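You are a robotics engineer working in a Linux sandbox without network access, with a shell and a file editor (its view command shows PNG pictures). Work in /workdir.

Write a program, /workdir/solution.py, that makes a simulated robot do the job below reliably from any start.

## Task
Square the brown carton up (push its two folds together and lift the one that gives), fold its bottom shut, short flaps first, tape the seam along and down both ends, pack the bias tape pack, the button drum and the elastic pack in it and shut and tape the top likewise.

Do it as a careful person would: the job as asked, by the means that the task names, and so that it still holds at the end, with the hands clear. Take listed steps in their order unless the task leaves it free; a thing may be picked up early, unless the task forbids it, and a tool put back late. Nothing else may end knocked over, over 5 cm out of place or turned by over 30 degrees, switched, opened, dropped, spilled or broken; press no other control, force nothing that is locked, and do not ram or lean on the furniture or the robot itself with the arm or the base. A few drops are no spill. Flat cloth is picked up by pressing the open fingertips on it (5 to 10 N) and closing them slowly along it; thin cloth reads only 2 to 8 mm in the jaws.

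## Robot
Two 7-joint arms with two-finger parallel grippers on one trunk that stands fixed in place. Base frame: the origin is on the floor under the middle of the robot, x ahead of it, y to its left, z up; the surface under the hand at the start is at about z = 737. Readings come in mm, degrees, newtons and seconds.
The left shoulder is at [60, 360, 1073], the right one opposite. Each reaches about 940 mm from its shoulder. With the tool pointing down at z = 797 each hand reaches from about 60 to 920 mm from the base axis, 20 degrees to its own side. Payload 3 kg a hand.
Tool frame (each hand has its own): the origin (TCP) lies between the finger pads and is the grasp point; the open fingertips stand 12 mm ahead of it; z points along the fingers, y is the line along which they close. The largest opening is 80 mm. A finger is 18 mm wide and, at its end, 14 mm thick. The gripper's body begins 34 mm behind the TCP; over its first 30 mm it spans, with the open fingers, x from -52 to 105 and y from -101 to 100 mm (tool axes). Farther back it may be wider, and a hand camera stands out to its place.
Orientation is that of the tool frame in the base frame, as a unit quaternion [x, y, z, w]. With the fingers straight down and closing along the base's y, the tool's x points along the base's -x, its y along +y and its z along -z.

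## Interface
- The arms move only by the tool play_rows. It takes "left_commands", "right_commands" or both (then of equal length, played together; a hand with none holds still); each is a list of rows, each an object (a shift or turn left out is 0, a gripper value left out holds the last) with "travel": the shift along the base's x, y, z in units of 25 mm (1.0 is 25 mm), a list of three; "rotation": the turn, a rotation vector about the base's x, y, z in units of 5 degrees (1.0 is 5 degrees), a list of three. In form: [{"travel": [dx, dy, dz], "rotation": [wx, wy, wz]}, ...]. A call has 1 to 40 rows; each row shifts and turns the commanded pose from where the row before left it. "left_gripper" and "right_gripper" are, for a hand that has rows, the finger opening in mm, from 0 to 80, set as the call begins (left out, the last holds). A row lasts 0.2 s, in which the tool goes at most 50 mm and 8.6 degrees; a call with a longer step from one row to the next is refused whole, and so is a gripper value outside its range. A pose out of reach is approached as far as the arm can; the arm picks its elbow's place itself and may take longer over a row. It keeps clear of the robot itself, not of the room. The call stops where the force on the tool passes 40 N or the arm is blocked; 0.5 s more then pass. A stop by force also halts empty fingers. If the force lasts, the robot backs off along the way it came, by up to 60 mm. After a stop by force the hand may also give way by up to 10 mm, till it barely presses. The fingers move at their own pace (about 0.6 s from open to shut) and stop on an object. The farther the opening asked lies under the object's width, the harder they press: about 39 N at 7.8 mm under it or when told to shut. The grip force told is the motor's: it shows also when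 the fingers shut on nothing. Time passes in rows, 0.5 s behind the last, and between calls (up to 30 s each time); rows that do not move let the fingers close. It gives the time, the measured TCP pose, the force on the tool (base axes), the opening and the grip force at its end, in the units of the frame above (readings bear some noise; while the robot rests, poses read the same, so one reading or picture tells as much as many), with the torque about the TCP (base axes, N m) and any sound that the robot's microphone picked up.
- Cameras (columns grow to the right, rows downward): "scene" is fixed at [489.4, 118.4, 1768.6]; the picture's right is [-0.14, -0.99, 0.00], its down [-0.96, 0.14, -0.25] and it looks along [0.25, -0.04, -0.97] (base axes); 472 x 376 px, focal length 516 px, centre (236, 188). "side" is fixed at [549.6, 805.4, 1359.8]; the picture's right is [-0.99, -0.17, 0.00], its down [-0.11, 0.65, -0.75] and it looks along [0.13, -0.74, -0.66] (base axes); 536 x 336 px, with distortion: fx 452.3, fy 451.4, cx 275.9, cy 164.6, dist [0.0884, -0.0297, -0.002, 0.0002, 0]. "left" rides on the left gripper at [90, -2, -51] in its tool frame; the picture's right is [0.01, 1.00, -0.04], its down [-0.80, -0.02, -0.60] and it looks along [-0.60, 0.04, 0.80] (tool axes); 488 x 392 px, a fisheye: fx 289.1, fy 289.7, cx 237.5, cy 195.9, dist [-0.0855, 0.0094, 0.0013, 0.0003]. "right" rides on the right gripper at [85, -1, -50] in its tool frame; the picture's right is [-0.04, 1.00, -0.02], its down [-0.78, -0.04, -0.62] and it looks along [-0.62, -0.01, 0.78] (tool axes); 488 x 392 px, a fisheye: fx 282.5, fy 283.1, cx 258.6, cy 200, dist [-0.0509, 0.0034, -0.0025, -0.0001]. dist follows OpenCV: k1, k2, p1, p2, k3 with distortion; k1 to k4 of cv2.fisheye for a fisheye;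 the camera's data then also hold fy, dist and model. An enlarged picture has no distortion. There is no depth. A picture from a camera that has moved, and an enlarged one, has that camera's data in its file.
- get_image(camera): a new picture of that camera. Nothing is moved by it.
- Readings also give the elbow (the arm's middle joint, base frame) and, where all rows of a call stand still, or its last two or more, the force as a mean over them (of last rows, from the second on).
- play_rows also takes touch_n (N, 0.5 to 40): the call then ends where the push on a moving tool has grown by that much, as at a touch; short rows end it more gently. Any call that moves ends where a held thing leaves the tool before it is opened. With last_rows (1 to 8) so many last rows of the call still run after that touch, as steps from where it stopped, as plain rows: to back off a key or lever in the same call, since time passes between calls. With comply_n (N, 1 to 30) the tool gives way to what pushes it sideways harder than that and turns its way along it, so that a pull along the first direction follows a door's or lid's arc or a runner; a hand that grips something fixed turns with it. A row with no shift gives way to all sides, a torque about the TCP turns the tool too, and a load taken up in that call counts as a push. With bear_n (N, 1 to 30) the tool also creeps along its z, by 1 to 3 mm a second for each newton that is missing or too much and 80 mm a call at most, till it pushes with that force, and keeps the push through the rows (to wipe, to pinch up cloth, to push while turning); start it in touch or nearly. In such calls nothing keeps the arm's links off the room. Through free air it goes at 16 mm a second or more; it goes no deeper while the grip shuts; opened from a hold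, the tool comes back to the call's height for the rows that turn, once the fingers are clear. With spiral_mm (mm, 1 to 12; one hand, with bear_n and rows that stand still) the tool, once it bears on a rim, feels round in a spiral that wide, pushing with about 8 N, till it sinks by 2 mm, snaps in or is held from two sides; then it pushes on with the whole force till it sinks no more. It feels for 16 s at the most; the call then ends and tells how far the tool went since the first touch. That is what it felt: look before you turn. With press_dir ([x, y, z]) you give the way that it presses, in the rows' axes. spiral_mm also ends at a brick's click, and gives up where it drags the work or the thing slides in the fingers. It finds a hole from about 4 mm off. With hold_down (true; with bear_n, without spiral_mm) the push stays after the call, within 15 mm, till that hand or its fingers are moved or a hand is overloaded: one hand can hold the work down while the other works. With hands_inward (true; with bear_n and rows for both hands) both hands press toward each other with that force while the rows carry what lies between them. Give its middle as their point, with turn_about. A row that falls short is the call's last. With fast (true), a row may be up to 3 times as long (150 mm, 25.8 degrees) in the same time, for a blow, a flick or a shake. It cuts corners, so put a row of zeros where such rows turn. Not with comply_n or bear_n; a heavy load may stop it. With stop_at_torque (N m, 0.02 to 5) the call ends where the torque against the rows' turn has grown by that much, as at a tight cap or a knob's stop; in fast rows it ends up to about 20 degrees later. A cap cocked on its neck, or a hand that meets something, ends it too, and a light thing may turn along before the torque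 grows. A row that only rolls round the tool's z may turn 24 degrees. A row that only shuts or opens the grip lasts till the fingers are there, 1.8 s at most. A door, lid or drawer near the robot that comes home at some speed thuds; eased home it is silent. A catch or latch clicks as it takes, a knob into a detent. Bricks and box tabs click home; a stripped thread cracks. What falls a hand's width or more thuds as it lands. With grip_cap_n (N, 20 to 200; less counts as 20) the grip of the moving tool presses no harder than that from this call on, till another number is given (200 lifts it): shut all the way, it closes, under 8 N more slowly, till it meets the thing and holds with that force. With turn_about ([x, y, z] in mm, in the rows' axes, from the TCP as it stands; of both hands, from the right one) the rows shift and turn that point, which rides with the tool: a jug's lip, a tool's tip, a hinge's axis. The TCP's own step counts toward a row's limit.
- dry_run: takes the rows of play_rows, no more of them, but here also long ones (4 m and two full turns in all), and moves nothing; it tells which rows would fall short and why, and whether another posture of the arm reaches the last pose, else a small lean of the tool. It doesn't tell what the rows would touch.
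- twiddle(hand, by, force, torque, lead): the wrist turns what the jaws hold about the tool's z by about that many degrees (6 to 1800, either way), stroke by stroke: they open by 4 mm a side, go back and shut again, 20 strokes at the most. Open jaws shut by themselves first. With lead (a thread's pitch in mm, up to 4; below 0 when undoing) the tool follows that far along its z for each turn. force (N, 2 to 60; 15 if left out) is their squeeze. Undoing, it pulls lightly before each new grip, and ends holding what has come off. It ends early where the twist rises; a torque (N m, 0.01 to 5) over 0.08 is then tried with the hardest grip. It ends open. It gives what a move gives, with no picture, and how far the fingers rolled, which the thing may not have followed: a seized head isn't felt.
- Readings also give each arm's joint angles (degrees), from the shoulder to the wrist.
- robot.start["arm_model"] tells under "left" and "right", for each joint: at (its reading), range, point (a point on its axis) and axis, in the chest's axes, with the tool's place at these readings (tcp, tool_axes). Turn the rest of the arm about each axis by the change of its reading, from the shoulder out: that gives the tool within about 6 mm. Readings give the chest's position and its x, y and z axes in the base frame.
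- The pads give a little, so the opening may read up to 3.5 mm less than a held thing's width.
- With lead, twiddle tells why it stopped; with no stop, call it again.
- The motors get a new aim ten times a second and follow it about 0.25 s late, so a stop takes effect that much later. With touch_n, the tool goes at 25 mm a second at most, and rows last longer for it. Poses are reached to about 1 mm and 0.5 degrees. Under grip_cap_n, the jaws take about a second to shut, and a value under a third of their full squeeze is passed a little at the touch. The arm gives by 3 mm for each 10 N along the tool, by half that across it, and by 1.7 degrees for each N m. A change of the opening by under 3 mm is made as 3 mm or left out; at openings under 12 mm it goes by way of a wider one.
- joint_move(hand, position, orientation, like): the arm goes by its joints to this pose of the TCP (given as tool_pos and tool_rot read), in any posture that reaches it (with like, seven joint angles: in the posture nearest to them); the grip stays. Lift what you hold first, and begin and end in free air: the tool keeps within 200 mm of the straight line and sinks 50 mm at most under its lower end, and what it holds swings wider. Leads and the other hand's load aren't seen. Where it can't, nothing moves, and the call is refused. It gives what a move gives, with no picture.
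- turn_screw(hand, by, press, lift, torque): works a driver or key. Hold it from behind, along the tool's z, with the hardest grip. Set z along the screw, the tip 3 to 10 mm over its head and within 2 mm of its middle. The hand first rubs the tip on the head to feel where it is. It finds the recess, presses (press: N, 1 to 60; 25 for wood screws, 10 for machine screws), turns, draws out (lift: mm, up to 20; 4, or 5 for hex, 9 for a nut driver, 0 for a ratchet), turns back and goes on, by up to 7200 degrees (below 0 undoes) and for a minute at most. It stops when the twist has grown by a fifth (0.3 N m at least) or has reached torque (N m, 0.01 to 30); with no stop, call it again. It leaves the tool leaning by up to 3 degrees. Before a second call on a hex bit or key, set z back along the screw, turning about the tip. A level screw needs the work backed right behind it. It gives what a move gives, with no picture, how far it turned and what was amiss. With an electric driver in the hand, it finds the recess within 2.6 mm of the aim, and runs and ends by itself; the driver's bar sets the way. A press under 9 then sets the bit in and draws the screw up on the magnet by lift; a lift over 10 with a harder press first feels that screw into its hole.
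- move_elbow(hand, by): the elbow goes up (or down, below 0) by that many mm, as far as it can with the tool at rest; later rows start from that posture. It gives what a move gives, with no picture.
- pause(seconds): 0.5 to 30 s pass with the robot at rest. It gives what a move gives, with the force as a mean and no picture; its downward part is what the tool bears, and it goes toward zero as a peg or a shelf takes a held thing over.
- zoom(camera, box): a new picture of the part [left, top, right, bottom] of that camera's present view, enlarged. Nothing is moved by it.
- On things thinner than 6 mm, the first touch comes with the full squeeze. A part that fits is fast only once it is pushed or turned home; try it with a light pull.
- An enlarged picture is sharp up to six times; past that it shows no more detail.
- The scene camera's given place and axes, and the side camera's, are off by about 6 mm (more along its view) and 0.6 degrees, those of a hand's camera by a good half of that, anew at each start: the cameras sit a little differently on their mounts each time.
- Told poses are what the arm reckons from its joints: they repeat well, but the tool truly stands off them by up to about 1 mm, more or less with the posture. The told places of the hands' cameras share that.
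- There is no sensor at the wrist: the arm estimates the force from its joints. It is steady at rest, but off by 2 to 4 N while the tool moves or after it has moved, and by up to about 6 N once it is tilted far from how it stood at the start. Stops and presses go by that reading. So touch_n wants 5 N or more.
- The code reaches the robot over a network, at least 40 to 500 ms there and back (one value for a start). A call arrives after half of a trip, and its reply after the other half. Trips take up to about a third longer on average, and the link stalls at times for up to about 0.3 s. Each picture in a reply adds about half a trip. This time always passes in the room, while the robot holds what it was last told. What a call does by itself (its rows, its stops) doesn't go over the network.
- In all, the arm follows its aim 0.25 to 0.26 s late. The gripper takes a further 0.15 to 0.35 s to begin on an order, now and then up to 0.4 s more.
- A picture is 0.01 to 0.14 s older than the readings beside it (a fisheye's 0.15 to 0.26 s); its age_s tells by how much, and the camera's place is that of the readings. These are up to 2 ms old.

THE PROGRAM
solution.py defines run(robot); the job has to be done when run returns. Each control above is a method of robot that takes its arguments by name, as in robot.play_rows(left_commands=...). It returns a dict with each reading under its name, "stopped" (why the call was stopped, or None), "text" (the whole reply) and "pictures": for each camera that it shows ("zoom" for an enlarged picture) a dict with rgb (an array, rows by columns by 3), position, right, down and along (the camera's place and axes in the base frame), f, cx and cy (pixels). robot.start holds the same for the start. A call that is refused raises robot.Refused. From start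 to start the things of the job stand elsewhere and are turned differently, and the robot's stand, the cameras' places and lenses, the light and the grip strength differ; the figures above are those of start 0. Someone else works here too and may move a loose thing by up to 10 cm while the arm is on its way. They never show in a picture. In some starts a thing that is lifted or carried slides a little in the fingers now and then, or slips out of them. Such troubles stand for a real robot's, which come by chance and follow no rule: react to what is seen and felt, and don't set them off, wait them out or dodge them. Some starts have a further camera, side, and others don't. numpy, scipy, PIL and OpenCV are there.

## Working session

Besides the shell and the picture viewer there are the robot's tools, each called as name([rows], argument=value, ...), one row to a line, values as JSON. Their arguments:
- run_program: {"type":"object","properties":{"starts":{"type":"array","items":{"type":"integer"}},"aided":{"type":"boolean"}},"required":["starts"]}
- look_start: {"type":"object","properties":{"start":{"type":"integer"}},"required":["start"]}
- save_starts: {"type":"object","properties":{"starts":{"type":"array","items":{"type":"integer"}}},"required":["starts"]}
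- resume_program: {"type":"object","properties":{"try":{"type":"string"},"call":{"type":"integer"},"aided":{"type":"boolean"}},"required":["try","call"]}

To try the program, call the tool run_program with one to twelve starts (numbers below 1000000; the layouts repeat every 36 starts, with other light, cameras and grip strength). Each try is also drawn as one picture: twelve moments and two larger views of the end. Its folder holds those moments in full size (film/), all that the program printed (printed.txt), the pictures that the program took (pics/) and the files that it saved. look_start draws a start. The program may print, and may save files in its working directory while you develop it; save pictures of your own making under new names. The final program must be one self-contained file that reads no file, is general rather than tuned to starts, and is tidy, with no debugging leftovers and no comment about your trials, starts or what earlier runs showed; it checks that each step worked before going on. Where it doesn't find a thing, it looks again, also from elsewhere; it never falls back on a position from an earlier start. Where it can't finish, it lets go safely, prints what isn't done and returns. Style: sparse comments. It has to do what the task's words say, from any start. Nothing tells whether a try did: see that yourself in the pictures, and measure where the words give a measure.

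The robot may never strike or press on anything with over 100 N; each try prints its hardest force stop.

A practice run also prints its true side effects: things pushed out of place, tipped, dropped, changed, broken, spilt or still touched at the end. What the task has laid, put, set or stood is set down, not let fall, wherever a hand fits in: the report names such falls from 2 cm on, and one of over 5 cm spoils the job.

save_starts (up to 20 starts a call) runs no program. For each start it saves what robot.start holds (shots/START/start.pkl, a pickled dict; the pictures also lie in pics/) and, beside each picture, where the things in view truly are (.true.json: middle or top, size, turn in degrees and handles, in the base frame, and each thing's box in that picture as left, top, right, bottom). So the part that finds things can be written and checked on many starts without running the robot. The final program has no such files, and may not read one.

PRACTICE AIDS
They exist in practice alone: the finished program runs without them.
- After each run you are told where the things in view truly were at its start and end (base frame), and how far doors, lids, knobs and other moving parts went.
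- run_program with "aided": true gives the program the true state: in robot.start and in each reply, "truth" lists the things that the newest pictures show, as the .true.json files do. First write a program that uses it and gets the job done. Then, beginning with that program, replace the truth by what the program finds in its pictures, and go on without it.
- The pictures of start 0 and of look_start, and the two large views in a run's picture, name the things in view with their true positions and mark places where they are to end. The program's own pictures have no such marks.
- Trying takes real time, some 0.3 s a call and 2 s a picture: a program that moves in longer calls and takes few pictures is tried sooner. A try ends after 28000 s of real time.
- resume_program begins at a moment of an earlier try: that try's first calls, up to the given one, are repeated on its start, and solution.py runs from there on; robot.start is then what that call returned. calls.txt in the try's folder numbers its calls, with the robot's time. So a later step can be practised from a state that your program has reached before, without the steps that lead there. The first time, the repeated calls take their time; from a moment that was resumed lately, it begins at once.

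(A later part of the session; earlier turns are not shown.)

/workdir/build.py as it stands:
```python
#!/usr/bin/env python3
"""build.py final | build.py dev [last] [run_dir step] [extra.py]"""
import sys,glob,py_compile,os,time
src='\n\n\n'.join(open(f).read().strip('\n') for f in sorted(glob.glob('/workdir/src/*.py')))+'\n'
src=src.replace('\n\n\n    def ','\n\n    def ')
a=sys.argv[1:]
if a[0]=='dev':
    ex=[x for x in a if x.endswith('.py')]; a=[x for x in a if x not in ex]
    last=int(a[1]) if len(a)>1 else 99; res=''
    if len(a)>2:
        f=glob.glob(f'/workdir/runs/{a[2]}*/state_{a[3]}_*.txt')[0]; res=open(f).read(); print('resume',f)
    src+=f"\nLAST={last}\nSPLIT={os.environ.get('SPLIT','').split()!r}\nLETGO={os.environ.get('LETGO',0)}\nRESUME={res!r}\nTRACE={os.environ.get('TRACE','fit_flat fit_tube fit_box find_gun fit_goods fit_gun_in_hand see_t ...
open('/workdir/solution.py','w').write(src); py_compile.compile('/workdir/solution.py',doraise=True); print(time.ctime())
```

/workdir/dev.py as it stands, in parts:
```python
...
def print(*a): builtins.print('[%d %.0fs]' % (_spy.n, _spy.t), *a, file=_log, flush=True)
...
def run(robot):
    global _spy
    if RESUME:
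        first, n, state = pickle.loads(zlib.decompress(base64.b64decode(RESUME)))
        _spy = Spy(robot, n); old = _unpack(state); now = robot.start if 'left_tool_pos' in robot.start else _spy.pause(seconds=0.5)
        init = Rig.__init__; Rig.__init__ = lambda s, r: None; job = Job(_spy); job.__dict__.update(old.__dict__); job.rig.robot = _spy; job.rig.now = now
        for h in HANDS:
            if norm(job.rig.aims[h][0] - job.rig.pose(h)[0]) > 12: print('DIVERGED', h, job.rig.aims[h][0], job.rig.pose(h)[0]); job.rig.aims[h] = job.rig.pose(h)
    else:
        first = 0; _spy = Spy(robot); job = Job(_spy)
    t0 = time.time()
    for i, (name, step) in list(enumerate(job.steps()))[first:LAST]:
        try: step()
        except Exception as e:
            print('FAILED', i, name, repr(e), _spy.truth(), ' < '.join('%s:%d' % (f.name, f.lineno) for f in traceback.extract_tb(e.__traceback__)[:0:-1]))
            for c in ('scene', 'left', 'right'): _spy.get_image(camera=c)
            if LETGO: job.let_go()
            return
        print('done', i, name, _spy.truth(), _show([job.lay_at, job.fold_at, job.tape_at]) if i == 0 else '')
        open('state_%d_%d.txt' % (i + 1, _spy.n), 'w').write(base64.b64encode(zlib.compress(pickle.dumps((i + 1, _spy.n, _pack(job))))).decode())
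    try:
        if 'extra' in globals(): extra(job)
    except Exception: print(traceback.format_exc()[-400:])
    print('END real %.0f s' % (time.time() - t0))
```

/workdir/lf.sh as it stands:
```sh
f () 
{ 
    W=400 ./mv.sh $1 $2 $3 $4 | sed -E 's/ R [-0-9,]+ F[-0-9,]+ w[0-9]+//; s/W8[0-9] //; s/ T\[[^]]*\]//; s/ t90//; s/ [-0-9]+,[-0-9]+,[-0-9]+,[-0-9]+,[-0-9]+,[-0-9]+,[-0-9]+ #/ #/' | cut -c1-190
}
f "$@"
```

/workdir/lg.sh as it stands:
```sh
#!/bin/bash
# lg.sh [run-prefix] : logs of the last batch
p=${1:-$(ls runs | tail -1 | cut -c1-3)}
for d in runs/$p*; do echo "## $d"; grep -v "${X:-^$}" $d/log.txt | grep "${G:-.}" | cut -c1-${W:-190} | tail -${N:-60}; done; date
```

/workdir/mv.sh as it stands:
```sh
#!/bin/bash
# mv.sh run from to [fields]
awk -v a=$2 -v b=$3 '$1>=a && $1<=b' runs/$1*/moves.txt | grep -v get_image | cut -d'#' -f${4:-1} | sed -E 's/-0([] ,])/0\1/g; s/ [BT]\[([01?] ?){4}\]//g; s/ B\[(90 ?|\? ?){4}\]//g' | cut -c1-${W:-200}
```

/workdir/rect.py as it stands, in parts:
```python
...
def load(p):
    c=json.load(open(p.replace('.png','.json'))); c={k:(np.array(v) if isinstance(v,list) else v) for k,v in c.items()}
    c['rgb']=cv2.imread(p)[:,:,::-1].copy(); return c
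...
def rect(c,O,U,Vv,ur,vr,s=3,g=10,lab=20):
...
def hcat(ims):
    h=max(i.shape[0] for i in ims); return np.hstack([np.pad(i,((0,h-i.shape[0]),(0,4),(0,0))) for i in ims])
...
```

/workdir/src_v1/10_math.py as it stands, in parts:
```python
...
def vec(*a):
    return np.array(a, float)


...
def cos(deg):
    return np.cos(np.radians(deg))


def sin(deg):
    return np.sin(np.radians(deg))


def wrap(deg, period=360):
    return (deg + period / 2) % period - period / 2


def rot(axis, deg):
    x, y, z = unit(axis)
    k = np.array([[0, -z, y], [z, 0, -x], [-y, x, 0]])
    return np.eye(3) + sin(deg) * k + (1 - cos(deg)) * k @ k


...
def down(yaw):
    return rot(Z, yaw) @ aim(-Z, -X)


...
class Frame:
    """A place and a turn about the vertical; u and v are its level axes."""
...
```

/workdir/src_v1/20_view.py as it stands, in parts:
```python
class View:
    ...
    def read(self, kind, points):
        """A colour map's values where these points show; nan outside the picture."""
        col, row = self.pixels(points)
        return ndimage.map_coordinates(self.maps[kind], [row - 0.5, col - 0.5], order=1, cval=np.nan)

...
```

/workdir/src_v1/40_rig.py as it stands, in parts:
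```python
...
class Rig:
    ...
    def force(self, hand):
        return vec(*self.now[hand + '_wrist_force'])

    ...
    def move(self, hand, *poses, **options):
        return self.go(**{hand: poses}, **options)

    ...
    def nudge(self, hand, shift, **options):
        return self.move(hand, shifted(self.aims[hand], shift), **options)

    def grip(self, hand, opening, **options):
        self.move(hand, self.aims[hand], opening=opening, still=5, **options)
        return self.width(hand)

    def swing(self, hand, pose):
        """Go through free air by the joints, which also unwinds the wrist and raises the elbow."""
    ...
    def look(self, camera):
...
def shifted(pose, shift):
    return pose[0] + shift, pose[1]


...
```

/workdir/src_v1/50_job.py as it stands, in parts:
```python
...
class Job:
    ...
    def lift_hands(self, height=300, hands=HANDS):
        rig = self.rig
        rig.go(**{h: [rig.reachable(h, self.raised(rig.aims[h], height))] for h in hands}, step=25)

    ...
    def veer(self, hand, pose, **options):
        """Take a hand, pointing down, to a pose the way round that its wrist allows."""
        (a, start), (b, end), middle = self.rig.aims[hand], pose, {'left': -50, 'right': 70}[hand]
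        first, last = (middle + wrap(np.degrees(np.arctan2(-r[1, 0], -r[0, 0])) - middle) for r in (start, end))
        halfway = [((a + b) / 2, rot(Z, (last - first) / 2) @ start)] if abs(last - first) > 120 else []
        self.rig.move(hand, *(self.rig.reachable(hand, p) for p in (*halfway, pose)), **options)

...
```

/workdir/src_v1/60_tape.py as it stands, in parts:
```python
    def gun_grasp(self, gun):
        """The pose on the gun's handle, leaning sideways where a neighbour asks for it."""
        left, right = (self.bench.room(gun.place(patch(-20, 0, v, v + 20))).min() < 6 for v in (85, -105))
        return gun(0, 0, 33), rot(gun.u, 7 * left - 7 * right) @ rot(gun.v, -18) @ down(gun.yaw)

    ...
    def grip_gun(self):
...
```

View /workdir/m.png

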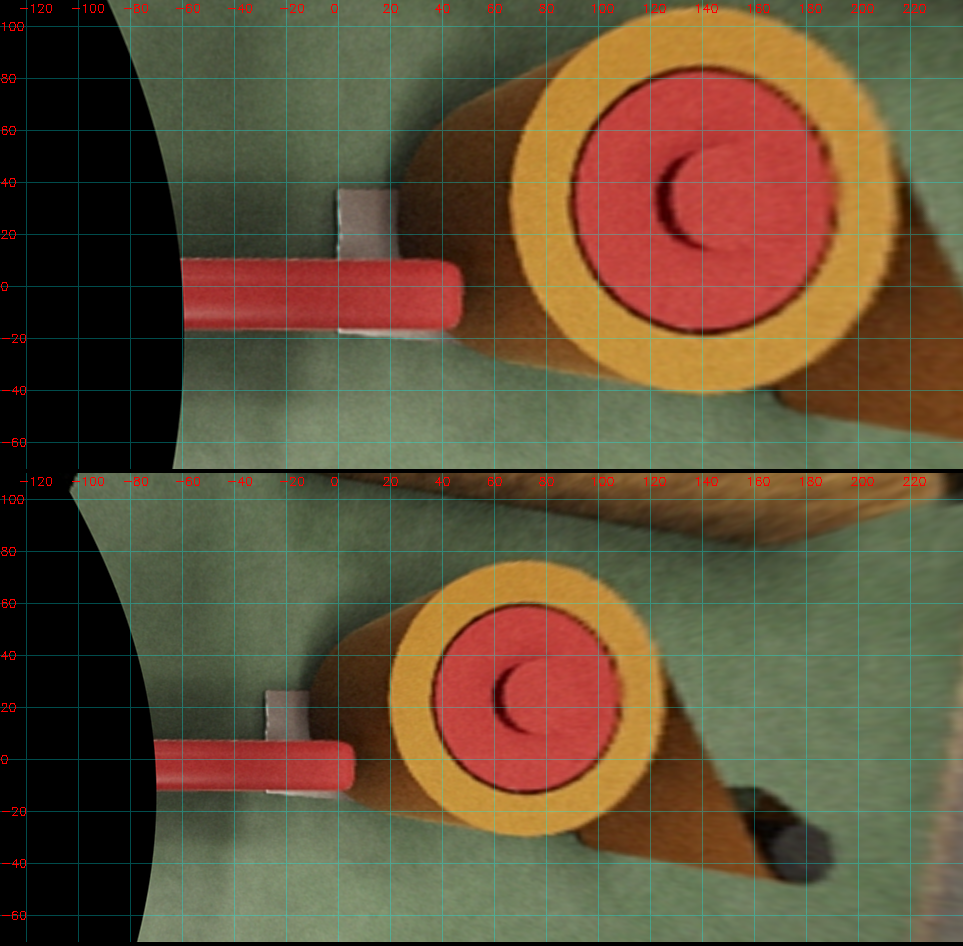

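```bash
cd /workdir && cat > exp/flip.py <<'EOF'

def true_gun():
    g = _spy.T['red tape gun']; c, h = vec(*g['centre']), vec(*g['handles'][0])
    best = None
    for roll in range(0, 360, 30):
        def res(x):
            R = rot(Z, x[0]) @ rot(Y, x[1]) @ rot(X, x[2])
            return np.r_[R @ vec(89, 17.5, 0) - (c - h), np.degrees(np.arccos(R[2, 2] * .999999)) - g['tilt'], wrap(x[0] - g['yaw'])]
        r = optimize.least_squares(res, (g['yaw'], 0, roll + 1))
        if best is None or r.cost < best.cost: best = r
    x = best.x; R = rot(Z, x[0]) @ rot(Y, x[1]) @ rot(X, x[2])
    return h + R[:, 0] * 48, R, wrap(x)

def extra(job):
    rig, t = job.rig, job.table
    job.box = Frame(550, 0, 0, t + 173)
    rig.move('right', (vec(450, -300, t + 300), down(30)))
    home = Frame(520, 400, 0, t); data = []
    def shots(tag):
        rig.swing('left', (vec(430, 380, t + 380), down(0) @ rot(Y, 15))); vs = [rig.look('left'), rig.look('scene')]
        p, R, a = true_gun()
        job.veer('left', (vec(*p[:2], t + 200), down(-50))); vs.append(rig.look('left'))
        print(tag, 'gun', p - Z * t, a); data.append((tag, t, p, R, a, [v.pic for v in vs], [v.tone for v in vs], [v.eye for v in vs])); pickle.dump(data, open('gun.pkl', 'wb'))
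        return p, R, a
    def rehome(p, R, a, flip):
        edge = 45 < abs(a[2]) < 135
        tail = p - R[:, 0] * 90; tail[2] = max(tail[2], t + 15)
        u = rot(Z, a[0])[:, 0]; v = np.cross(Z, u)
        side = 0 if abs(wrap(a[0] + 50)) < 100 else 180
        pose = tail, rot(v, -20) @ down(a[0] + side)
        job.veer('left', shifted(pose, Z * 150), opening=56)
        rig.move('left', pose, step=15)
        print('grip', rig.grip('left', 0, grip_cap_n=20), rig.now['left_gripper_force'])
        rig.move('left', (tail + u * 30 + Z * 120, pose[1]), (tail + u * 110 + Z * 290, pose[1]), step=20)
        print('hang', true_gun()[2], (true_gun()[0] - rig.pose('left')[0]) @ true_gun()[1])
        turn = rot(home.v, -25) @ down(home.yaw + side + 180 * flip)
        job.veer('left', (home(70, 0, 320), turn), step=25, turn=6)
        print('over', true_gun()[2], (true_gun()[0] - rig.pose('left')[0]) @ true_gun()[1])
        for s in (60, 40, 20, 3):
            rig.move('left', (home(185 - 275 * cos(s), 0, 29 + 275 * sin(s)), turn), step=15)
            print(s, rig.force('left'), true_gun()[2], (true_gun()[0] - rig.pose('left')[0]) @ true_gun()[1])
        if edge:
            rig.move('left', (home(-90, 0, 55), rot(home.u, -np.sign(a[2]) * 45) @ turn), turn=5)
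        rig.grip('left', 50); rig.nudge('left', -40 * rig.aims['left'][1][:, 2]); job.lift_hands(250, ['left'])
    p, R, a = shots('start')
    rehome(p, R, a, True); p, R, a = shots('flipped')
    rehome(p, R, a, abs(a[2]) > 135); p, R, a = shots('back')
    for w, steep in ((-55, 90), (20, 90), (-30, 60)):
        if abs(a[2]) > 20: break
        job.gun = Frame(*p[:2], a[0], t); job.hold = None
        job.veer('left', shifted(job.gun_grasp(job.gun), Z * 130), opening=56); job.grip_gun(); job.lift_hands(250, ['left'])
        job.roll((50, w, steep, 380), step=25, turn=6); rig.grip('left', 40); job.lift_hands(380, ['left'])
        for k in range(3):
            p, R, a = shots('drop%d' % k)
            if abs(a[2]) < 20 and abs(a[0]) < 50: break
            rehome(p, R, a, abs(a[2]) > 135)
EOF
TRACE=x ./build.py dev 2 exp/flip.py
```

```text
Mon Jan  4 16:38:31 2027
```

run_program(starts=[62,50], aided=true)

```text
start 62: the program ran to its end; ended at 81 s after 51 calls; force stops 0; side effects: none; picture: runs/081_start62/film.png
truly, at the start (base frame, mm): bias tape pack middle [776.0, -222.0, 764.0], turned -158.0 degrees; brown carton inside top [719.0, 208.0, 818.0], turned 148.0 degrees; button drum middle [717.0, -164.0, 766.0], turned -81.0 degrees; elastic pack middle [832.0, -153.0, 763.0], turned 172.0 degrees; brown carton back bottom flap middle [616.0, 325.0, 750.0], turned to 0.0 degrees (shut 90.0, open 0.0); brown carton back wall middle [569.0, 250.0, 750.0], turned to 178.0 degrees (shut 90.0, open 0.0); brown carton right bottom flap middle [584.0, 341.0, 744.0], turned to -0.0 degrees (shut 90.0, open 0.0); brown carton right wall middle [539.0, 269.0, 744.0], turned to 2.0 degrees (shut 90.0, open 0.0); brown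 carton back top flap middle [522.0, 175.0, 750.0], turned to 0.0 degrees (shut 90.0, open 0.0); brown carton right top flap middle [494.0, 196.0, 744.0], turned to -0.0 degrees (shut 90.0, open 0.0); brown carton front bottom flap middle [743.0, 246.0, 741.0], turned to 0.0 degrees (shut 90.0, open 0.0); brown carton left bottom flap middle [771.0, 224.0, 748.0], turned to 0.0 degrees (shut 90.0, open 0.0); brown carton left wall middle [726.0, 152.0, 748.0], turned to 2.0 degrees (shut 90.0, open 0.0); red tape gun middle [760.0, 450.0, 768.0], turned 12.0 degrees; brown carton front top flap middle [649.0, 95.0, 741.0], turned to 0.0 degrees (shut 90.0, open 0.0); brown carton left top flap middle [681.0, 80.0, 748.0], turned to 0.0 degrees (shut 90.0, open 0.0)
truly, at the end (base frame, mm): brown carton middle [487.0, 139.0, 741.0], turned -91.0 degrees; bias tape pack middle [776.0, -222.0, 764.0], turned -158.0 degrees; brown carton inside top [442.0, 139.0, 818.0], turned -91.0 degrees; button drum middle [717.0, -164.0, 766.0], turned -81.0 degrees; elastic pack middle [832.0, -153.0, 763.0], turned 172.0 degrees; red tape gun middle [759.0, 431.0, 768.0], turned 8.0 degrees; brown carton left top flap middle [572.0, 172.0, 748.0], turned to 0.0 degrees (shut 90.0, open 0.0); brown carton front top flap middle [576.0, 137.0, 741.0], turned to 0.0 degrees (shut 90.0, open 0.0); brown carton left wall middle [487.0, 174.0, 748.0], turned to 2.0 degrees (shut 90.0, open 0.0); blue shorts middle [848.0, 703.0, 791.0], its own corners (two of the hem, then the upper outer ends) [[885.0, 754.0, 760.0], [776.0, 728.0, 760.0], [758.0, 750.0, 784.0], [885.0, 797.0, 764.0]], the middle of its top edge [762.0, 707.0, 804.0], 19% lying open; wicker basket middle [839.0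, 701.0, 776.0], turned 3.0 degrees; brown carton left bottom flap middle [402.0, 175.0, 747.0], turned to 0.4 degrees (shut 90.0, open 0.0); brown carton right wall middle [484.0, -47.0, 744.0], turned to 2.0 degrees (shut 90.0, open 0.0); brown carton right bottom flap middle [399.0, -45.0, 744.0], turned to -0.1 degrees (shut 90.0, open 0.0); brown carton front bottom flap middle [398.0, 140.0, 741.0], turned to 0.0 degrees (shut 90.0, open 0.0); brown carton right top flap middle [569.0, -48.0, 744.0], turned to -0.1 degrees (shut 90.0, open 0.0)
truly, parts that move: brown carton back bottom flap turns from 90 (shut) to 0 (open) degrees: 0 at the start, 0 to 0.5 on the way, 0.5 at the end; brown carton back wall turns from 90 (shut) to 0 (open) degrees: 178 at the start, 178 to 178 on the way, 178 at the end; brown carton right bottom flap turns from 90 (shut) to 0 (open) degrees: -0 at the start, -0.1 to -0 on the way, -0.1 at the end; brown carton right wall turns from 90 (shut) to 0 (open) degrees: 2 at the start, 2 to 2 on the way, 2 at the end; brown carton back top flap turns from 90 (shut) to 0 (open) degrees: 0 at the start, 0 to 0.5 on the way, 0.5 at the end; brown carton right top flap turns from 90 (shut) to 0 (open) degrees: -0 at the start, -0.1 to -0 on the way, -0.1 at the end; brown carton front bottom flap turns from 90 (shut) to 0 (open) degrees: 0 at the start, 0 to 0 on the way, 0 at the end; brown carton left bottom flap turns from 90 (shut) to 0 (open) degrees: 0 at the start, 0 to 0.4 on the way, 0.4 at the end

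start 50: the program ran to its end; ended at 73 s after 45 calls; force stops 0; side effects: tape gun is still touched; picture: runs/081_start50/film.png
truly, at the start (base frame, mm): brown carton middle [557.0, 169.0, 744.0], turned -135.0 degrees; bias tape pack middle [639.0, -140.0, 767.0], turned -154.0 degrees; brown carton inside top [526.0, 200.0, 820.0], turned -135.0 degrees; button drum middle [680.0, -214.0, 767.0], turned -156.0 degrees; elastic pack middle [572.0, -218.0, 766.0], turned -69.0 degrees; brown carton left wall middle [582.0, 194.0, 750.0], turned to 2.0 degrees (shut 90.0, open 0.0); brown carton left bottom flap middle [522.0, 254.0, 750.0], turned to 0.0 degrees (shut 90.0, open 0.0); brown carton left top flap middle [642.0, 133.0, 750.0], turned to 0.0 degrees (shut 90.0, open 0.0); brown carton front bottom flap middle [494.0, 232.0, 744.0], turned to 0.0 degrees (shut 90.0, open 0.0); brown carton front top flap middle [620.0, 106.0, 744.0], turned to 0.0 degrees (shut 90.0, open 0.0); red tape gun middle [619.0, 475.0, 771.0], turned 0.0 degrees; order board middle [636.0, -179.0, 747.0], turned 83.0 degrees; carton leaflet middle [914.0, 172.0, 874.0], turned -97.0 degrees; brown carton back wall middle [451.0, 63.0, 753.0], turned to 178.0 degrees (shut 90.0, open 0.0); brown carton back top flap middle [514.0, 0.0, 753.0], turned to 0.0 degrees (shut 90.0, open 0.0); brown carton back bottom flap middle [388.0, 126.0, 753.0], turned to 0.0 degrees (shut 90.0, open 0.0)
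truly, at the end (base frame, mm): brown carton middle [420.0, 137.0, 744.0], turned -96.0 degrees; bias tape pack middle [639.0, -140.0, 767.0], turned -154.0 degrees; brown carton inside top [375.0, 141.0, 820.0], turned -96.0 degrees; button drum middle [680.0, -214.0, 767.0], turned -156.0 degrees; elastic pack middle [572.0, -218.0, 766.0], turned -69.0 degrees; red tape gun middle [581.0, 382.0, 783.0], turned 0.0 degrees; brown carton left wall middle [423.0, 171.0, 750.0], turned to 2.0 degrees (shut 90.0, open 0.0); brown carton left bottom flap middle [339.0, 180.0, 750.0], turned to 0.4 degrees (shut 90.0, open 0.0); brown carton left top flap middle [508.0, 162.0, 750.0], turned to 0.0 degrees (shut 90.0, open 0.0); brown carton front bottom flap middle [331.0, 146.0, 744.0], turned to -0.0 degrees (shut 90.0, open 0.0); brown carton front top flap middle [508.0, 127.0, 744.0], turned to 0.0 degrees (shut 90.0, open 0.0); small yellow t-shirt middle [603.0, -427.0, 792.0], its own corners (two of the hem, then the upper outer ends) [[604.0, -506.0, 762.0], [599.0, -433.0, 762.0], [704.0, -382.0, 762.0], [524.0, -478.0, 762.0]], the middle of its top edge [630.0, -343.0, 766.0], 20% lying open; wicker basket middle [580.0, 709.0, 777.0], turned 7.0 degrees; blue shorts middle [589.0, 712.0, 793.0], its own corners (two of the hem, then the upper outer ends) [[623.0, 765.0, 762.0], [516.0, 732.0, 762.0], [496.0, 752.0, 786.0], [620.0, 808.0, 765.0]], the middle of its top edge [503.0, 710.0, 806.0], 19% lying open; dark willow basket middle [612.0, -430.0, 777.0], turned -2.0 degrees; order board middle [636.0, -179.0, 747.0], turned 83.0 degrees
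truly, parts that move: brown carton left wall turns from 90 (shut) to 0 (open) degrees: 2 at the start, 2 to 2 on the way, 2 at the end; brown carton left bottom flap turns from 90 (shut) to 0 (open) degrees: 0 at the start, 0 to 0.4 on the way, 0.4 at the end; brown carton left top flap turns from 90 (shut) to 0 (open) degrees: 0 at the start, 0 to 0 on the way, 0 at the end; brown carton front bottom flap turns from 90 (shut) to 0 (open) degrees: 0 at the start, 0 to 0 on the way, -0 at the end; brown carton front top flap turns from 90 (shut) to 0 (open) degrees: 0 at the start, 0 to 0 on the way, 0 at the end; brown carton back wall turns from 90 (shut) to 0 (open) degrees: 178 at the start, 178 to 178 on the way, 178 at the end; brown carton back top flap turns from 90 (shut) to 0 (open) degrees: 0 at the start, 0 to 0.5 on the way, 0.5 at the end; brown carton back bottom flap turns from 90 (shut) to 0 (open) degrees: 0 at the start, 0 to 0 on the way, 0 at the end
```

```bash
cd /workdir && N=70 W=150 ./lg.sh | sed -E 's/ +/ /g'
```

```text
## runs/081_start50
[14 14s] done 0 find the carton and the tape gun W2 B[0 ? 0 0] T[0 ? 0 0] flat 504,116,744 y-135 t0 (410.0,60.0,-96.0,741.4) (460.0,100.0,-90.0,741.4)
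[28 35s] done 1 slide the carton into reach W2 B[0 -0 -0 0] T[0 -0 0 0] flat 412,62,744 y-96 t0 
[36 44s] start gun [573. 457.5 28.9] [-0.6 0. 0. ]
[39 53s] grip 22.0 17.5
[40 57s] hang [-0.5 71. 1.9] [97.5 0.1 -4.1]
[41 65s] over [ 0.5 74. 179.8] [100. 0.7 -5. ]
[42 67s] 60 [-0.2 0.8 3.1] [ 0.7 56.2 -151.9] [99.7 0.9 0. ]
[43 69s] 40 [ 2.3 0.9 -1. ] [ 0.2 36.3 -161.6] [101.1 0.8 0.9]
[44 71s] 20 [ 0.8 -0.4 0.9] [ 0.5 17.5 -170. ] [102.7 0.6 2.1]
[45 73s] >> left hand out of reach, approached as far as the arm can: row 6 (row 6: joint 6 at its end (1 is at the shoulder); short by 15.0 mm and 0
[45 73s] .py", line 510, in move
 return self.go(**{hand: poses}, **options)
 ~~~~~~~^^^^^^^^^^^^^^^^^^^^^^^^^^^^
 File "solution.py", line 1381, in _split
 if not f or n < 2: return _go(self, left, right, **k)
 ~~~^^^^^^^^^^^^^^^^^^^^^^^^
 File "solution.py", line 496, in go
 raise Failed('a pose is out of reach')
<run_path>.Failed: a pose is out of reach
[45 73s] END real 102 s
## runs/081_start62
[14 14s] done 0 find the carton and the tape gun W2 B[0 -0 0 0] T[0 -0 0 0] (485.0,60.0,-90.0,738.9) (470.0,100.0,-90.0,738.9) (550.0,100.0,14.0,738.9
[39 59s] done 1 slide the carton into reach W2 B[0 -0 0 0] T[0 -0 0 0] flat 486,64,741 y-91 t0 
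[47 70s] start gun [719. 422.8 28. ] [11.8 0. 0. ]
[50 79s] grip 22.0 16.4
[51 81s] >> stopped in row 8 (left hand): the held thing left the tool
[51 81s] top({h: [self.aims[h]] for h in HANDS if h not in paths}, 'touch_n' in options)
 ~~~~~~~~~~~~~~~^^^^^^^^^^^^^^^^^^^^^^^^^^^^^^^^^^^^^^^^^^^^^^^^^^^^^^^^^^^^^^^^^^^^^^^^^^^^
 File "solution.py", line 506, in after_stop
 raise (Slipped if slipped else Failed)(why)
<run_path>.Slipped: stopped in row 8 (left hand): the held thing left the tool; the commanded pose is now the measured one
[51 81s] END real 107 s
Mon Jan 4 16:41:25 UTC 2027
```

```bash
cd /workdir && python3 - <<'EOF'
s=open('exp/flip.py').read()
s=s.replace("R[:, 0] * 90;","R[:, 0] * 84;").replace("tail[2] = max(tail[2], t + 15)","tail[2] = max(tail[2] + 2, t + 15)")
s=s.replace("""        rig.move('left', (tail + u * 30 + Z * 120, pose[1]), (tail + u * 110 + Z * 290, pose[1]), step=20)
        print('hang', true_gun()[2], (true_gun()[0] - rig.pose('left')[0]) @ true_gun()[1])
""","""        for du, dz in ((30, 120), (110, 290)):
            rig.move('left', (tail + u * du + Z * dz, pose[1]), step=20)
            print('hang', true_gun()[2], (true_gun()[0] - rig.pose('left')[0]) @ true_gun()[1])
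""")
s=s.replace("""        for s in (60, 40, 20, 3):
            rig.move('left', (home(185 - 275 * cos(s), 0, 29 + 275 * sin(s)), turn), step=15)
            print(s,""","""        for s in (60, 40, 20, 1):
            turn = rot(home.v, -s * 0.4) @ down(home.yaw + side + 180 * flip)
            rig.move('left', (home(185 - 275 * cos(s), 0, 29 + 275 * sin(s)), turn), step=15)
            if s == 1: print(s,""")
open('exp/flip.py','w').write(s)
EOF
sed -i 's/print(traceback.format_exc()\[-400:\])/print(repr(sys.exc_info()[1]), [(f.name, f.lineno) for f in traceback.extract_tb(sys.exc_info()[2])])/' dev.py; TRACE=x ./build.py dev 2 exp/flip.py
```

```text
Mon Jan  4 16:41:42 2027
```

run_program(starts=[62,50], aided=true)

```text
start 62: the program ran to its end; ended at 130 s after 72 calls; force stops 0; side effects: none; picture: runs/082_start62/film.png
truly, at the start (base frame, mm): bias tape pack middle [776.0, -222.0, 764.0], turned -158.0 degrees; brown carton inside top [719.0, 208.0, 818.0], turned 148.0 degrees; button drum middle [717.0, -164.0, 766.0], turned -81.0 degrees; elastic pack middle [832.0, -153.0, 763.0], turned 172.0 degrees; brown carton back bottom flap middle [616.0, 325.0, 750.0], turned to 0.0 degrees (shut 90.0, open 0.0); brown carton back wall middle [569.0, 250.0, 750.0], turned to 178.0 degrees (shut 90.0, open 0.0); brown carton right bottom flap middle [584.0, 341.0, 744.0], turned to -0.0 degrees (shut 90.0, open 0.0); brown carton right wall middle [539.0, 269.0, 744.0], turned to 2.0 degrees (shut 90.0, open 0.0); brown carton back top flap middle [522.0, 175.0, 750.0], turned to 0.0 degrees (shut 90.0, open 0.0); brown carton right top flap middle [494.0, 196.0, 744.0], turned to -0.0 degrees (shut 90.0, open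 0.0); brown carton front bottom flap middle [743.0, 246.0, 741.0], turned to 0.0 degrees (shut 90.0, open 0.0); brown carton left bottom flap middle [771.0, 224.0, 748.0], turned to 0.0 degrees (shut 90.0, open 0.0); brown carton left wall middle [726.0, 152.0, 748.0], turned to 2.0 degrees (shut 90.0, open 0.0); red tape gun middle [760.0, 450.0, 768.0], turned 12.0 degrees; brown carton front top flap middle [649.0, 95.0, 741.0], turned to 0.0 degrees (shut 90.0, open 0.0); brown carton left top flap middle [681.0, 80.0, 748.0], turned to 0.0 degrees (shut 90.0, open 0.0)
truly, at the end (base frame, mm): brown carton middle [487.0, 138.0, 741.0], turned -91.0 degrees; bias tape pack middle [776.0, -222.0, 764.0], turned -158.0 degrees; brown carton inside top [442.0, 139.0, 818.0], turned -91.0 degrees; button drum middle [717.0, -164.0, 766.0], turned -81.0 degrees; elastic pack middle [832.0, -153.0, 763.0], turned 172.0 degrees; red tape gun middle [460.0, 430.0, 789.0], turned -11.0 degrees; brown carton left wall middle [488.0, 173.0, 748.0], turned to 2.0 degrees (shut 90.0, open 0.0); brown carton left top flap middle [573.0, 172.0, 748.0], turned to 0.0 degrees (shut 90.0, open 0.0); brown carton left bottom flap middle [403.0, 175.0, 747.0], turned to 0.4 degrees (shut 90.0, open 0.0); brown carton front top flap middle [576.0, 137.0, 741.0], turned to 0.0 degrees (shut 90.0, open 0.0); brown carton right wall middle [484.0, -47.0, 744.0], turned to 2.0 degrees (shut 90.0, open 0.0); brown carton right bottom flap middle [399.0, -45.0, 744.0], turned to -0.1 degrees (shut 90.0, open 0.0); brown carton front bottom flap middle [398.0, 140.0, 741.0], turned to -0.0 degrees (shut 90.0, open 0.0); brown carton right top flap middle [569.0, -48.0, 744.0], turned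 to -0.1 degrees (shut 90.0, open 0.0); brown carton back wall middle [485.0, -12.0, 750.0], turned to 178.0 degrees (shut 90.0, open 0.0); brown carton back bottom flap middle [396.0, -10.0, 750.0], turned to 0.5 degrees (shut 90.0, open 0.0)
truly, parts that move: brown carton back bottom flap turns from 90 (shut) to 0 (open) degrees: 0 at the start, 0 to 0.5 on the way, 0.5 at the end; brown carton back wall turns from 90 (shut) to 0 (open) degrees: 178 at the start, 178 to 178 on the way, 178 at the end; brown carton right bottom flap turns from 90 (shut) to 0 (open) degrees: -0 at the start, -0.1 to -0 on the way, -0.1 at the end; brown carton right wall turns from 90 (shut) to 0 (open) degrees: 2 at the start, 2 to 2 on the way, 2 at the end; brown carton back top flap turns from 90 (shut) to 0 (open) degrees: 0 at the start, 0 to 0.5 on the way, 0.5 at the end; brown carton right top flap turns from 90 (shut) to 0 (open) degrees: -0 at the start, -0.1 to -0 on the way, -0.1 at the end; brown carton front bottom flap turns from 90 (shut) to 0 (open) degrees: 0 at the start, 0 to 0 on the way, -0 at the end; brown carton left bottom flap turns from 90 (shut) to 0 (open) degrees: 0 at the start, 0 to 0.4 on the way, 0.4 at the end

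start 50: the program ran to its end; ended at 151 s after 83 calls; force stops 0; side effects: none; picture: runs/082_start50/film.png
truly, at the start (base frame, mm): brown carton middle [557.0, 169.0, 744.0], turned -135.0 degrees; bias tape pack middle [639.0, -140.0, 767.0], turned -154.0 degrees; brown carton inside top [526.0, 200.0, 820.0], turned -135.0 degrees; button drum middle [680.0, -214.0, 767.0], turned -156.0 degrees; elastic pack middle [572.0, -218.0, 766.0], turned -69.0 degrees; brown carton left wall middle [582.0, 194.0, 750.0], turned to 2.0 degrees (shut 90.0, open 0.0); brown carton left bottom flap middle [522.0, 254.0, 750.0], turned to 0.0 degrees (shut 90.0, open 0.0); brown carton left top flap middle [642.0, 133.0, 750.0], turned to 0.0 degrees (shut 90.0, open 0.0); brown carton front bottom flap middle [494.0, 232.0, 744.0], turned to 0.0 degrees (shut 90.0, open 0.0); brown carton front top flap middle [620.0, 106.0, 744.0], turned to 0.0 degrees (shut 90.0, open 0.0); red tape gun middle [619.0, 475.0, 771.0], turned 0.0 degrees; order board middle [636.0, -179.0, 747.0], turned 83.0 degrees; carton leaflet middle [914.0, 172.0, 874.0], turned -97.0 degrees; brown carton back wall middle [451.0, 63.0, 753.0], turned to 178.0 degrees (shut 90.0, open 0.0); brown carton back top flap middle [514.0, 0.0, 753.0], turned to 0.0 degrees (shut 90.0, open 0.0); brown carton back bottom flap middle [388.0, 126.0, 753.0], turned to 0.0 degrees (shut 90.0, open 0.0)
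truly, at the end (base frame, mm): brown carton middle [419.0, 138.0, 744.0], turned -96.0 degrees; bias tape pack middle [639.0, -140.0, 767.0], turned -154.0 degrees; brown carton inside top [375.0, 142.0, 820.0], turned -96.0 degrees; button drum middle [680.0, -214.0, 767.0], turned -156.0 degrees; elastic pack middle [572.0, -218.0, 766.0], turned -69.0 degrees; red tape gun middle [571.0, 409.0, 771.0], turned 5.0 degrees; brown carton left top flap middle [507.0, 164.0, 750.0], turned to 0.0 degrees (shut 90.0, open 0.0); brown carton left wall middle [423.0, 173.0, 750.0], turned to 2.0 degrees (shut 90.0, open 0.0); brown carton front top flap middle [507.0, 128.0, 744.0], turned to 0.0 degrees (shut 90.0, open 0.0); brown carton left bottom flap middle [338.0, 181.0, 750.0], turned to 0.4 degrees (shut 90.0, open 0.0); small yellow t-shirt middle [603.0, -427.0, 792.0], its own corners (two of the hem, then the upper outer ends) [[604.0, -506.0, 762.0], [599.0, -433.0, 762.0], [704.0, -382.0, 762.0], [524.0, -478.0, 762.0]], the middle of its top edge [630.0, -343.0, 766.0], 20% lying open; blue shorts middle [589.0, 712.0, 793.0], its own corners (two of the hem, then the upper outer ends) [[623.0, 765.0, 762.0], [516.0, 732.0, 762.0], [496.0, 752.0, 786.0], [620.0, 808.0, 765.0]], the middle of its top edge [503.0, 710.0, 806.0], 19% lying open; wicker basket middle [580.0, 709.0, 777.0], turned 7.0 degrees; brown carton front bottom flap middle [331.0, 147.0, 744.0], turned to -0.0 degrees (shut 90.0, open 0.0); dark willow basket middle [612.0, -430.0, 777.0], turned -2.0 degrees; order board middle [636.0, -179.0, 747.0], turned 83.0 degrees
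truly, parts that move: brown carton left wall turns from 90 (shut) to 0 (open) degrees: 2 at the start, 2 to 2 on the way, 2 at the end; brown carton left bottom flap turns from 90 (shut) to 0 (open) degrees: 0 at the start, 0 to 0.4 on the way, 0.4 at the end; brown carton left top flap turns from 90 (shut) to 0 (open) degrees: 0 at the start, 0 to 0 on the way, 0 at the end; brown carton front bottom flap turns from 90 (shut) to 0 (open) degrees: 0 at the start, 0 to 0 on the way, -0 at the end; brown carton front top flap turns from 90 (shut) to 0 (open) degrees: 0 at the start, 0 to 0 on the way, 0 at the end; brown carton back wall turns from 90 (shut) to 0 (open) degrees: 178 at the start, 178 to 178 on the way, 178 at the end; brown carton back top flap turns from 90 (shut) to 0 (open) degrees: 0 at the start, 0 to 0.5 on the way, 0.5 at the end; brown carton back bottom flap turns from 90 (shut) to 0 (open) degrees: 0 at the start, 0 to 0 on the way, 0 at the end
```

```bash
cd /workdir && X=done N=70 W=170 ./lg.sh | sed -E 's/ +/ /g'
```

```text
## runs/082_start50
[36 46s] start gun [573. 457.5 28.6] [-0.6 0. 0. ]
[39 54s] grip 22.0 16.8
[40 56s] hang [ -1.3 23.6 -11.3] [84.6 1.4 -5.1]
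[41 59s] hang [-1.3 70. -1.5] [91.3 -0.1 -4.9]
[42 66s] over [ 0.5 72.9 -177.2] [93. 0.1 -5.2]
[46 74s] 1 [ 1. 1.6 -1. ] [ 0.1 0.9 -178.2] [95.9 0.7 2. ]
[56 89s] flipped gun [518.9 407.5 23.1] [ -0.6 -2.9 175.9]
[59 99s] grip 22.0 17.1
[60 102s] hang [ -0.2 23.1 -172.5] [82.2 1.3 4.4]
[61 105s] hang [ -0.7 71. 177.1] [89.1 0.5 5. ]
[62 112s] over [ 0.6 69.9 -3. ] [90.3 -0.6 5.2]
[66 120s] 1 [-0.6 0.6 -0.7] [-0.6 1.5 -0.3] [91.7 0.6 -0.6]
[76 136s] back gun [521. 396.5 28.6] [0.6 0. 0. ]
[83 151s] >> grip_gun stopped in row 6 (left hand): the held thing left the tool
[83 151s] Slipped('stopped in row 6 (left hand): the held thing left the tool; the commanded pose is now the measured one') [('run', 1421), ('extra', 1476), ('grip_gun', 
[83 151s] END real 204 s
## runs/082_start62
[47 69s] start gun [719. 422.8 27.8] [11.8 0. 0. ]
[50 79s] grip 22.0 16.4
[51 81s] hang [ 11. 23.8 -11.3] [84.2 1.8 -5.8]
[52 84s] hang [11.6 69. -0.5] [90.4 -0.2 -7. ]
[53 91s] over [ 0.1 73. -179.2] [92.5 -0. -6.1]
[57 99s] 1 [-0.9 0.8 2.1] [ 0.6 1.6 -178.8] [95.1 0.2 0.5]
[67 114s] flipped gun [518.9 407.5 22.8] [ 0.6 -3.6 176.5]
[70 124s] grip 22.0 16.8
[71 127s] hang [ 1.1 21.7 -167.2] [83.4 1.5 4.2]
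[72 130s] >> stopped in row 8 (left hand): the held thing left the tool
[72 130s] Slipped('stopped in row 8 (left hand): the held thing left the tool; the commanded pose is now the measured one') [('run', 1421), ('extra', 1472), ('rehome', 14
[72 130s] END real 184 s
Mon Jan 4 16:45:44 UTC 2027
```

```bash
cd /workdir && bash lf.sh 082_start50 77 84 1,4 | sed -E 's/W2 .*t0//'; bash lf.sh 082_start62 69 72 1,4 | sed -E 's/W2 .*t0//';  bash lf.sh 081_start62 49 52 1,4 | sed -E 's/W2 .*t0//'; tail -4 runs/082_start50/calls.txt; cat runs/082_start50/printed.txt | tail -5; for r in 042_start37 047_start37 048_start50 056_start37 076_start49 077_start49; do echo $r; n=$(grep "left the tool" runs/$r/moves.txt | tail -1 | cut -d' ' -f1); awk -v n=$n '$1<=n && $1>n-60' runs/$r/moves.txt | grep -E " w(5[0-9]|30) R" | tail -1 | cut -c1-60; echo $n; done
```

```text
77 veer L 521,396,905 F1,0,1 w56   # 
78 grip_gun L 520,396,820 F0,-1,0 w56   # 
79 grip_gun L 521,396,775 F0,-1,1 w56   # 
80 grip_gun L 521,396,775 F0,-1,1 w30   # c-41,18,20 h47,0,-11 piv19 pry11 M32,12,-35
81 grip_gun L 539,396,775 F0,0,0 w30   # c-27,18,15 h62,0,-15 piv19 pry11 M21,15,-26
82 grip_gun L 539,396,776 F0,0,4 w22   # c-28,17,12 h62,0,-15 piv17 pry10 M21,43,-23
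83 grip_gun L 521,396,873 F0,-2,0 w0  stopped in row 6 (left hand): the held thing left the tool # 
69  L 435,407,760 F-2,2,2 w56   # 
70  L 435,407,760 F-2,2,2 w22   # c-122,-18,37 h-32,-1,11 piv16 pry-10 M33,-16,8
71  L 466,407,879 F-1,0,0 w22   # c-90,-17,91 h-24,0,27 piv44 pry-10 M-12,-9,8
72  L 526,408,1009 F-1,2,3 w14  stopped in row 8 (left hand): the held thing left the tool # 
49  L 632,404,769 F-2,2,3 w56   # 
50  L 632,405,769 F-2,2,3 w22   # c-127,17,47 h-38,0,15 piv20 pry11 M14,-23,-1
51  L 662,410,892 F0,0,1 w21  stopped in row 8 (left hand): the held thing left the tool # c-51,0,151 h38,-12,118 piv20 pry7 M7,-8,18
80 145.5 s play_rows
81 147.1 s play_rows
82 149.5 s play_rows
83 151.2 s play_rows
042_start37
147 fetch_gun L 545,369,780 F-2,0,1 w56 R 575,64,940 F-4,0,1
151
047_start37
142
048_start50
15 fetch_gun L 577,458,774 F2,1,0 w56 R 430,-330,1120 F-1,-1
53
056_start37
119
076_start49
100 fetch_gun L 798,406,778 F-3,1,-0 w30 R 596,117,939 F-2,-
133
077_start49
91
```

```bash
cd /workdir && python3 - <<'EOF'
import pickle
from rect import *
d=pickle.load(open('runs/082_start50/gun.pkl','rb'))[1]
tag,t,p,R,a,pics,tones,eyes=d
o=[]
for i in (0,2):
    c={k:(np.array(v) if isinstance(v,list) else v) for k,v in pics[i].items()}; c['position']=eyes[i]
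    o.append(rect(c,p-R[:,2]*29,R[:,0],R[:,1],(-130,220),(-70,100),s=2,g=20))
cv2.imwrite('m.png',hcat(o))
EOF
```

```text
(no output)
```

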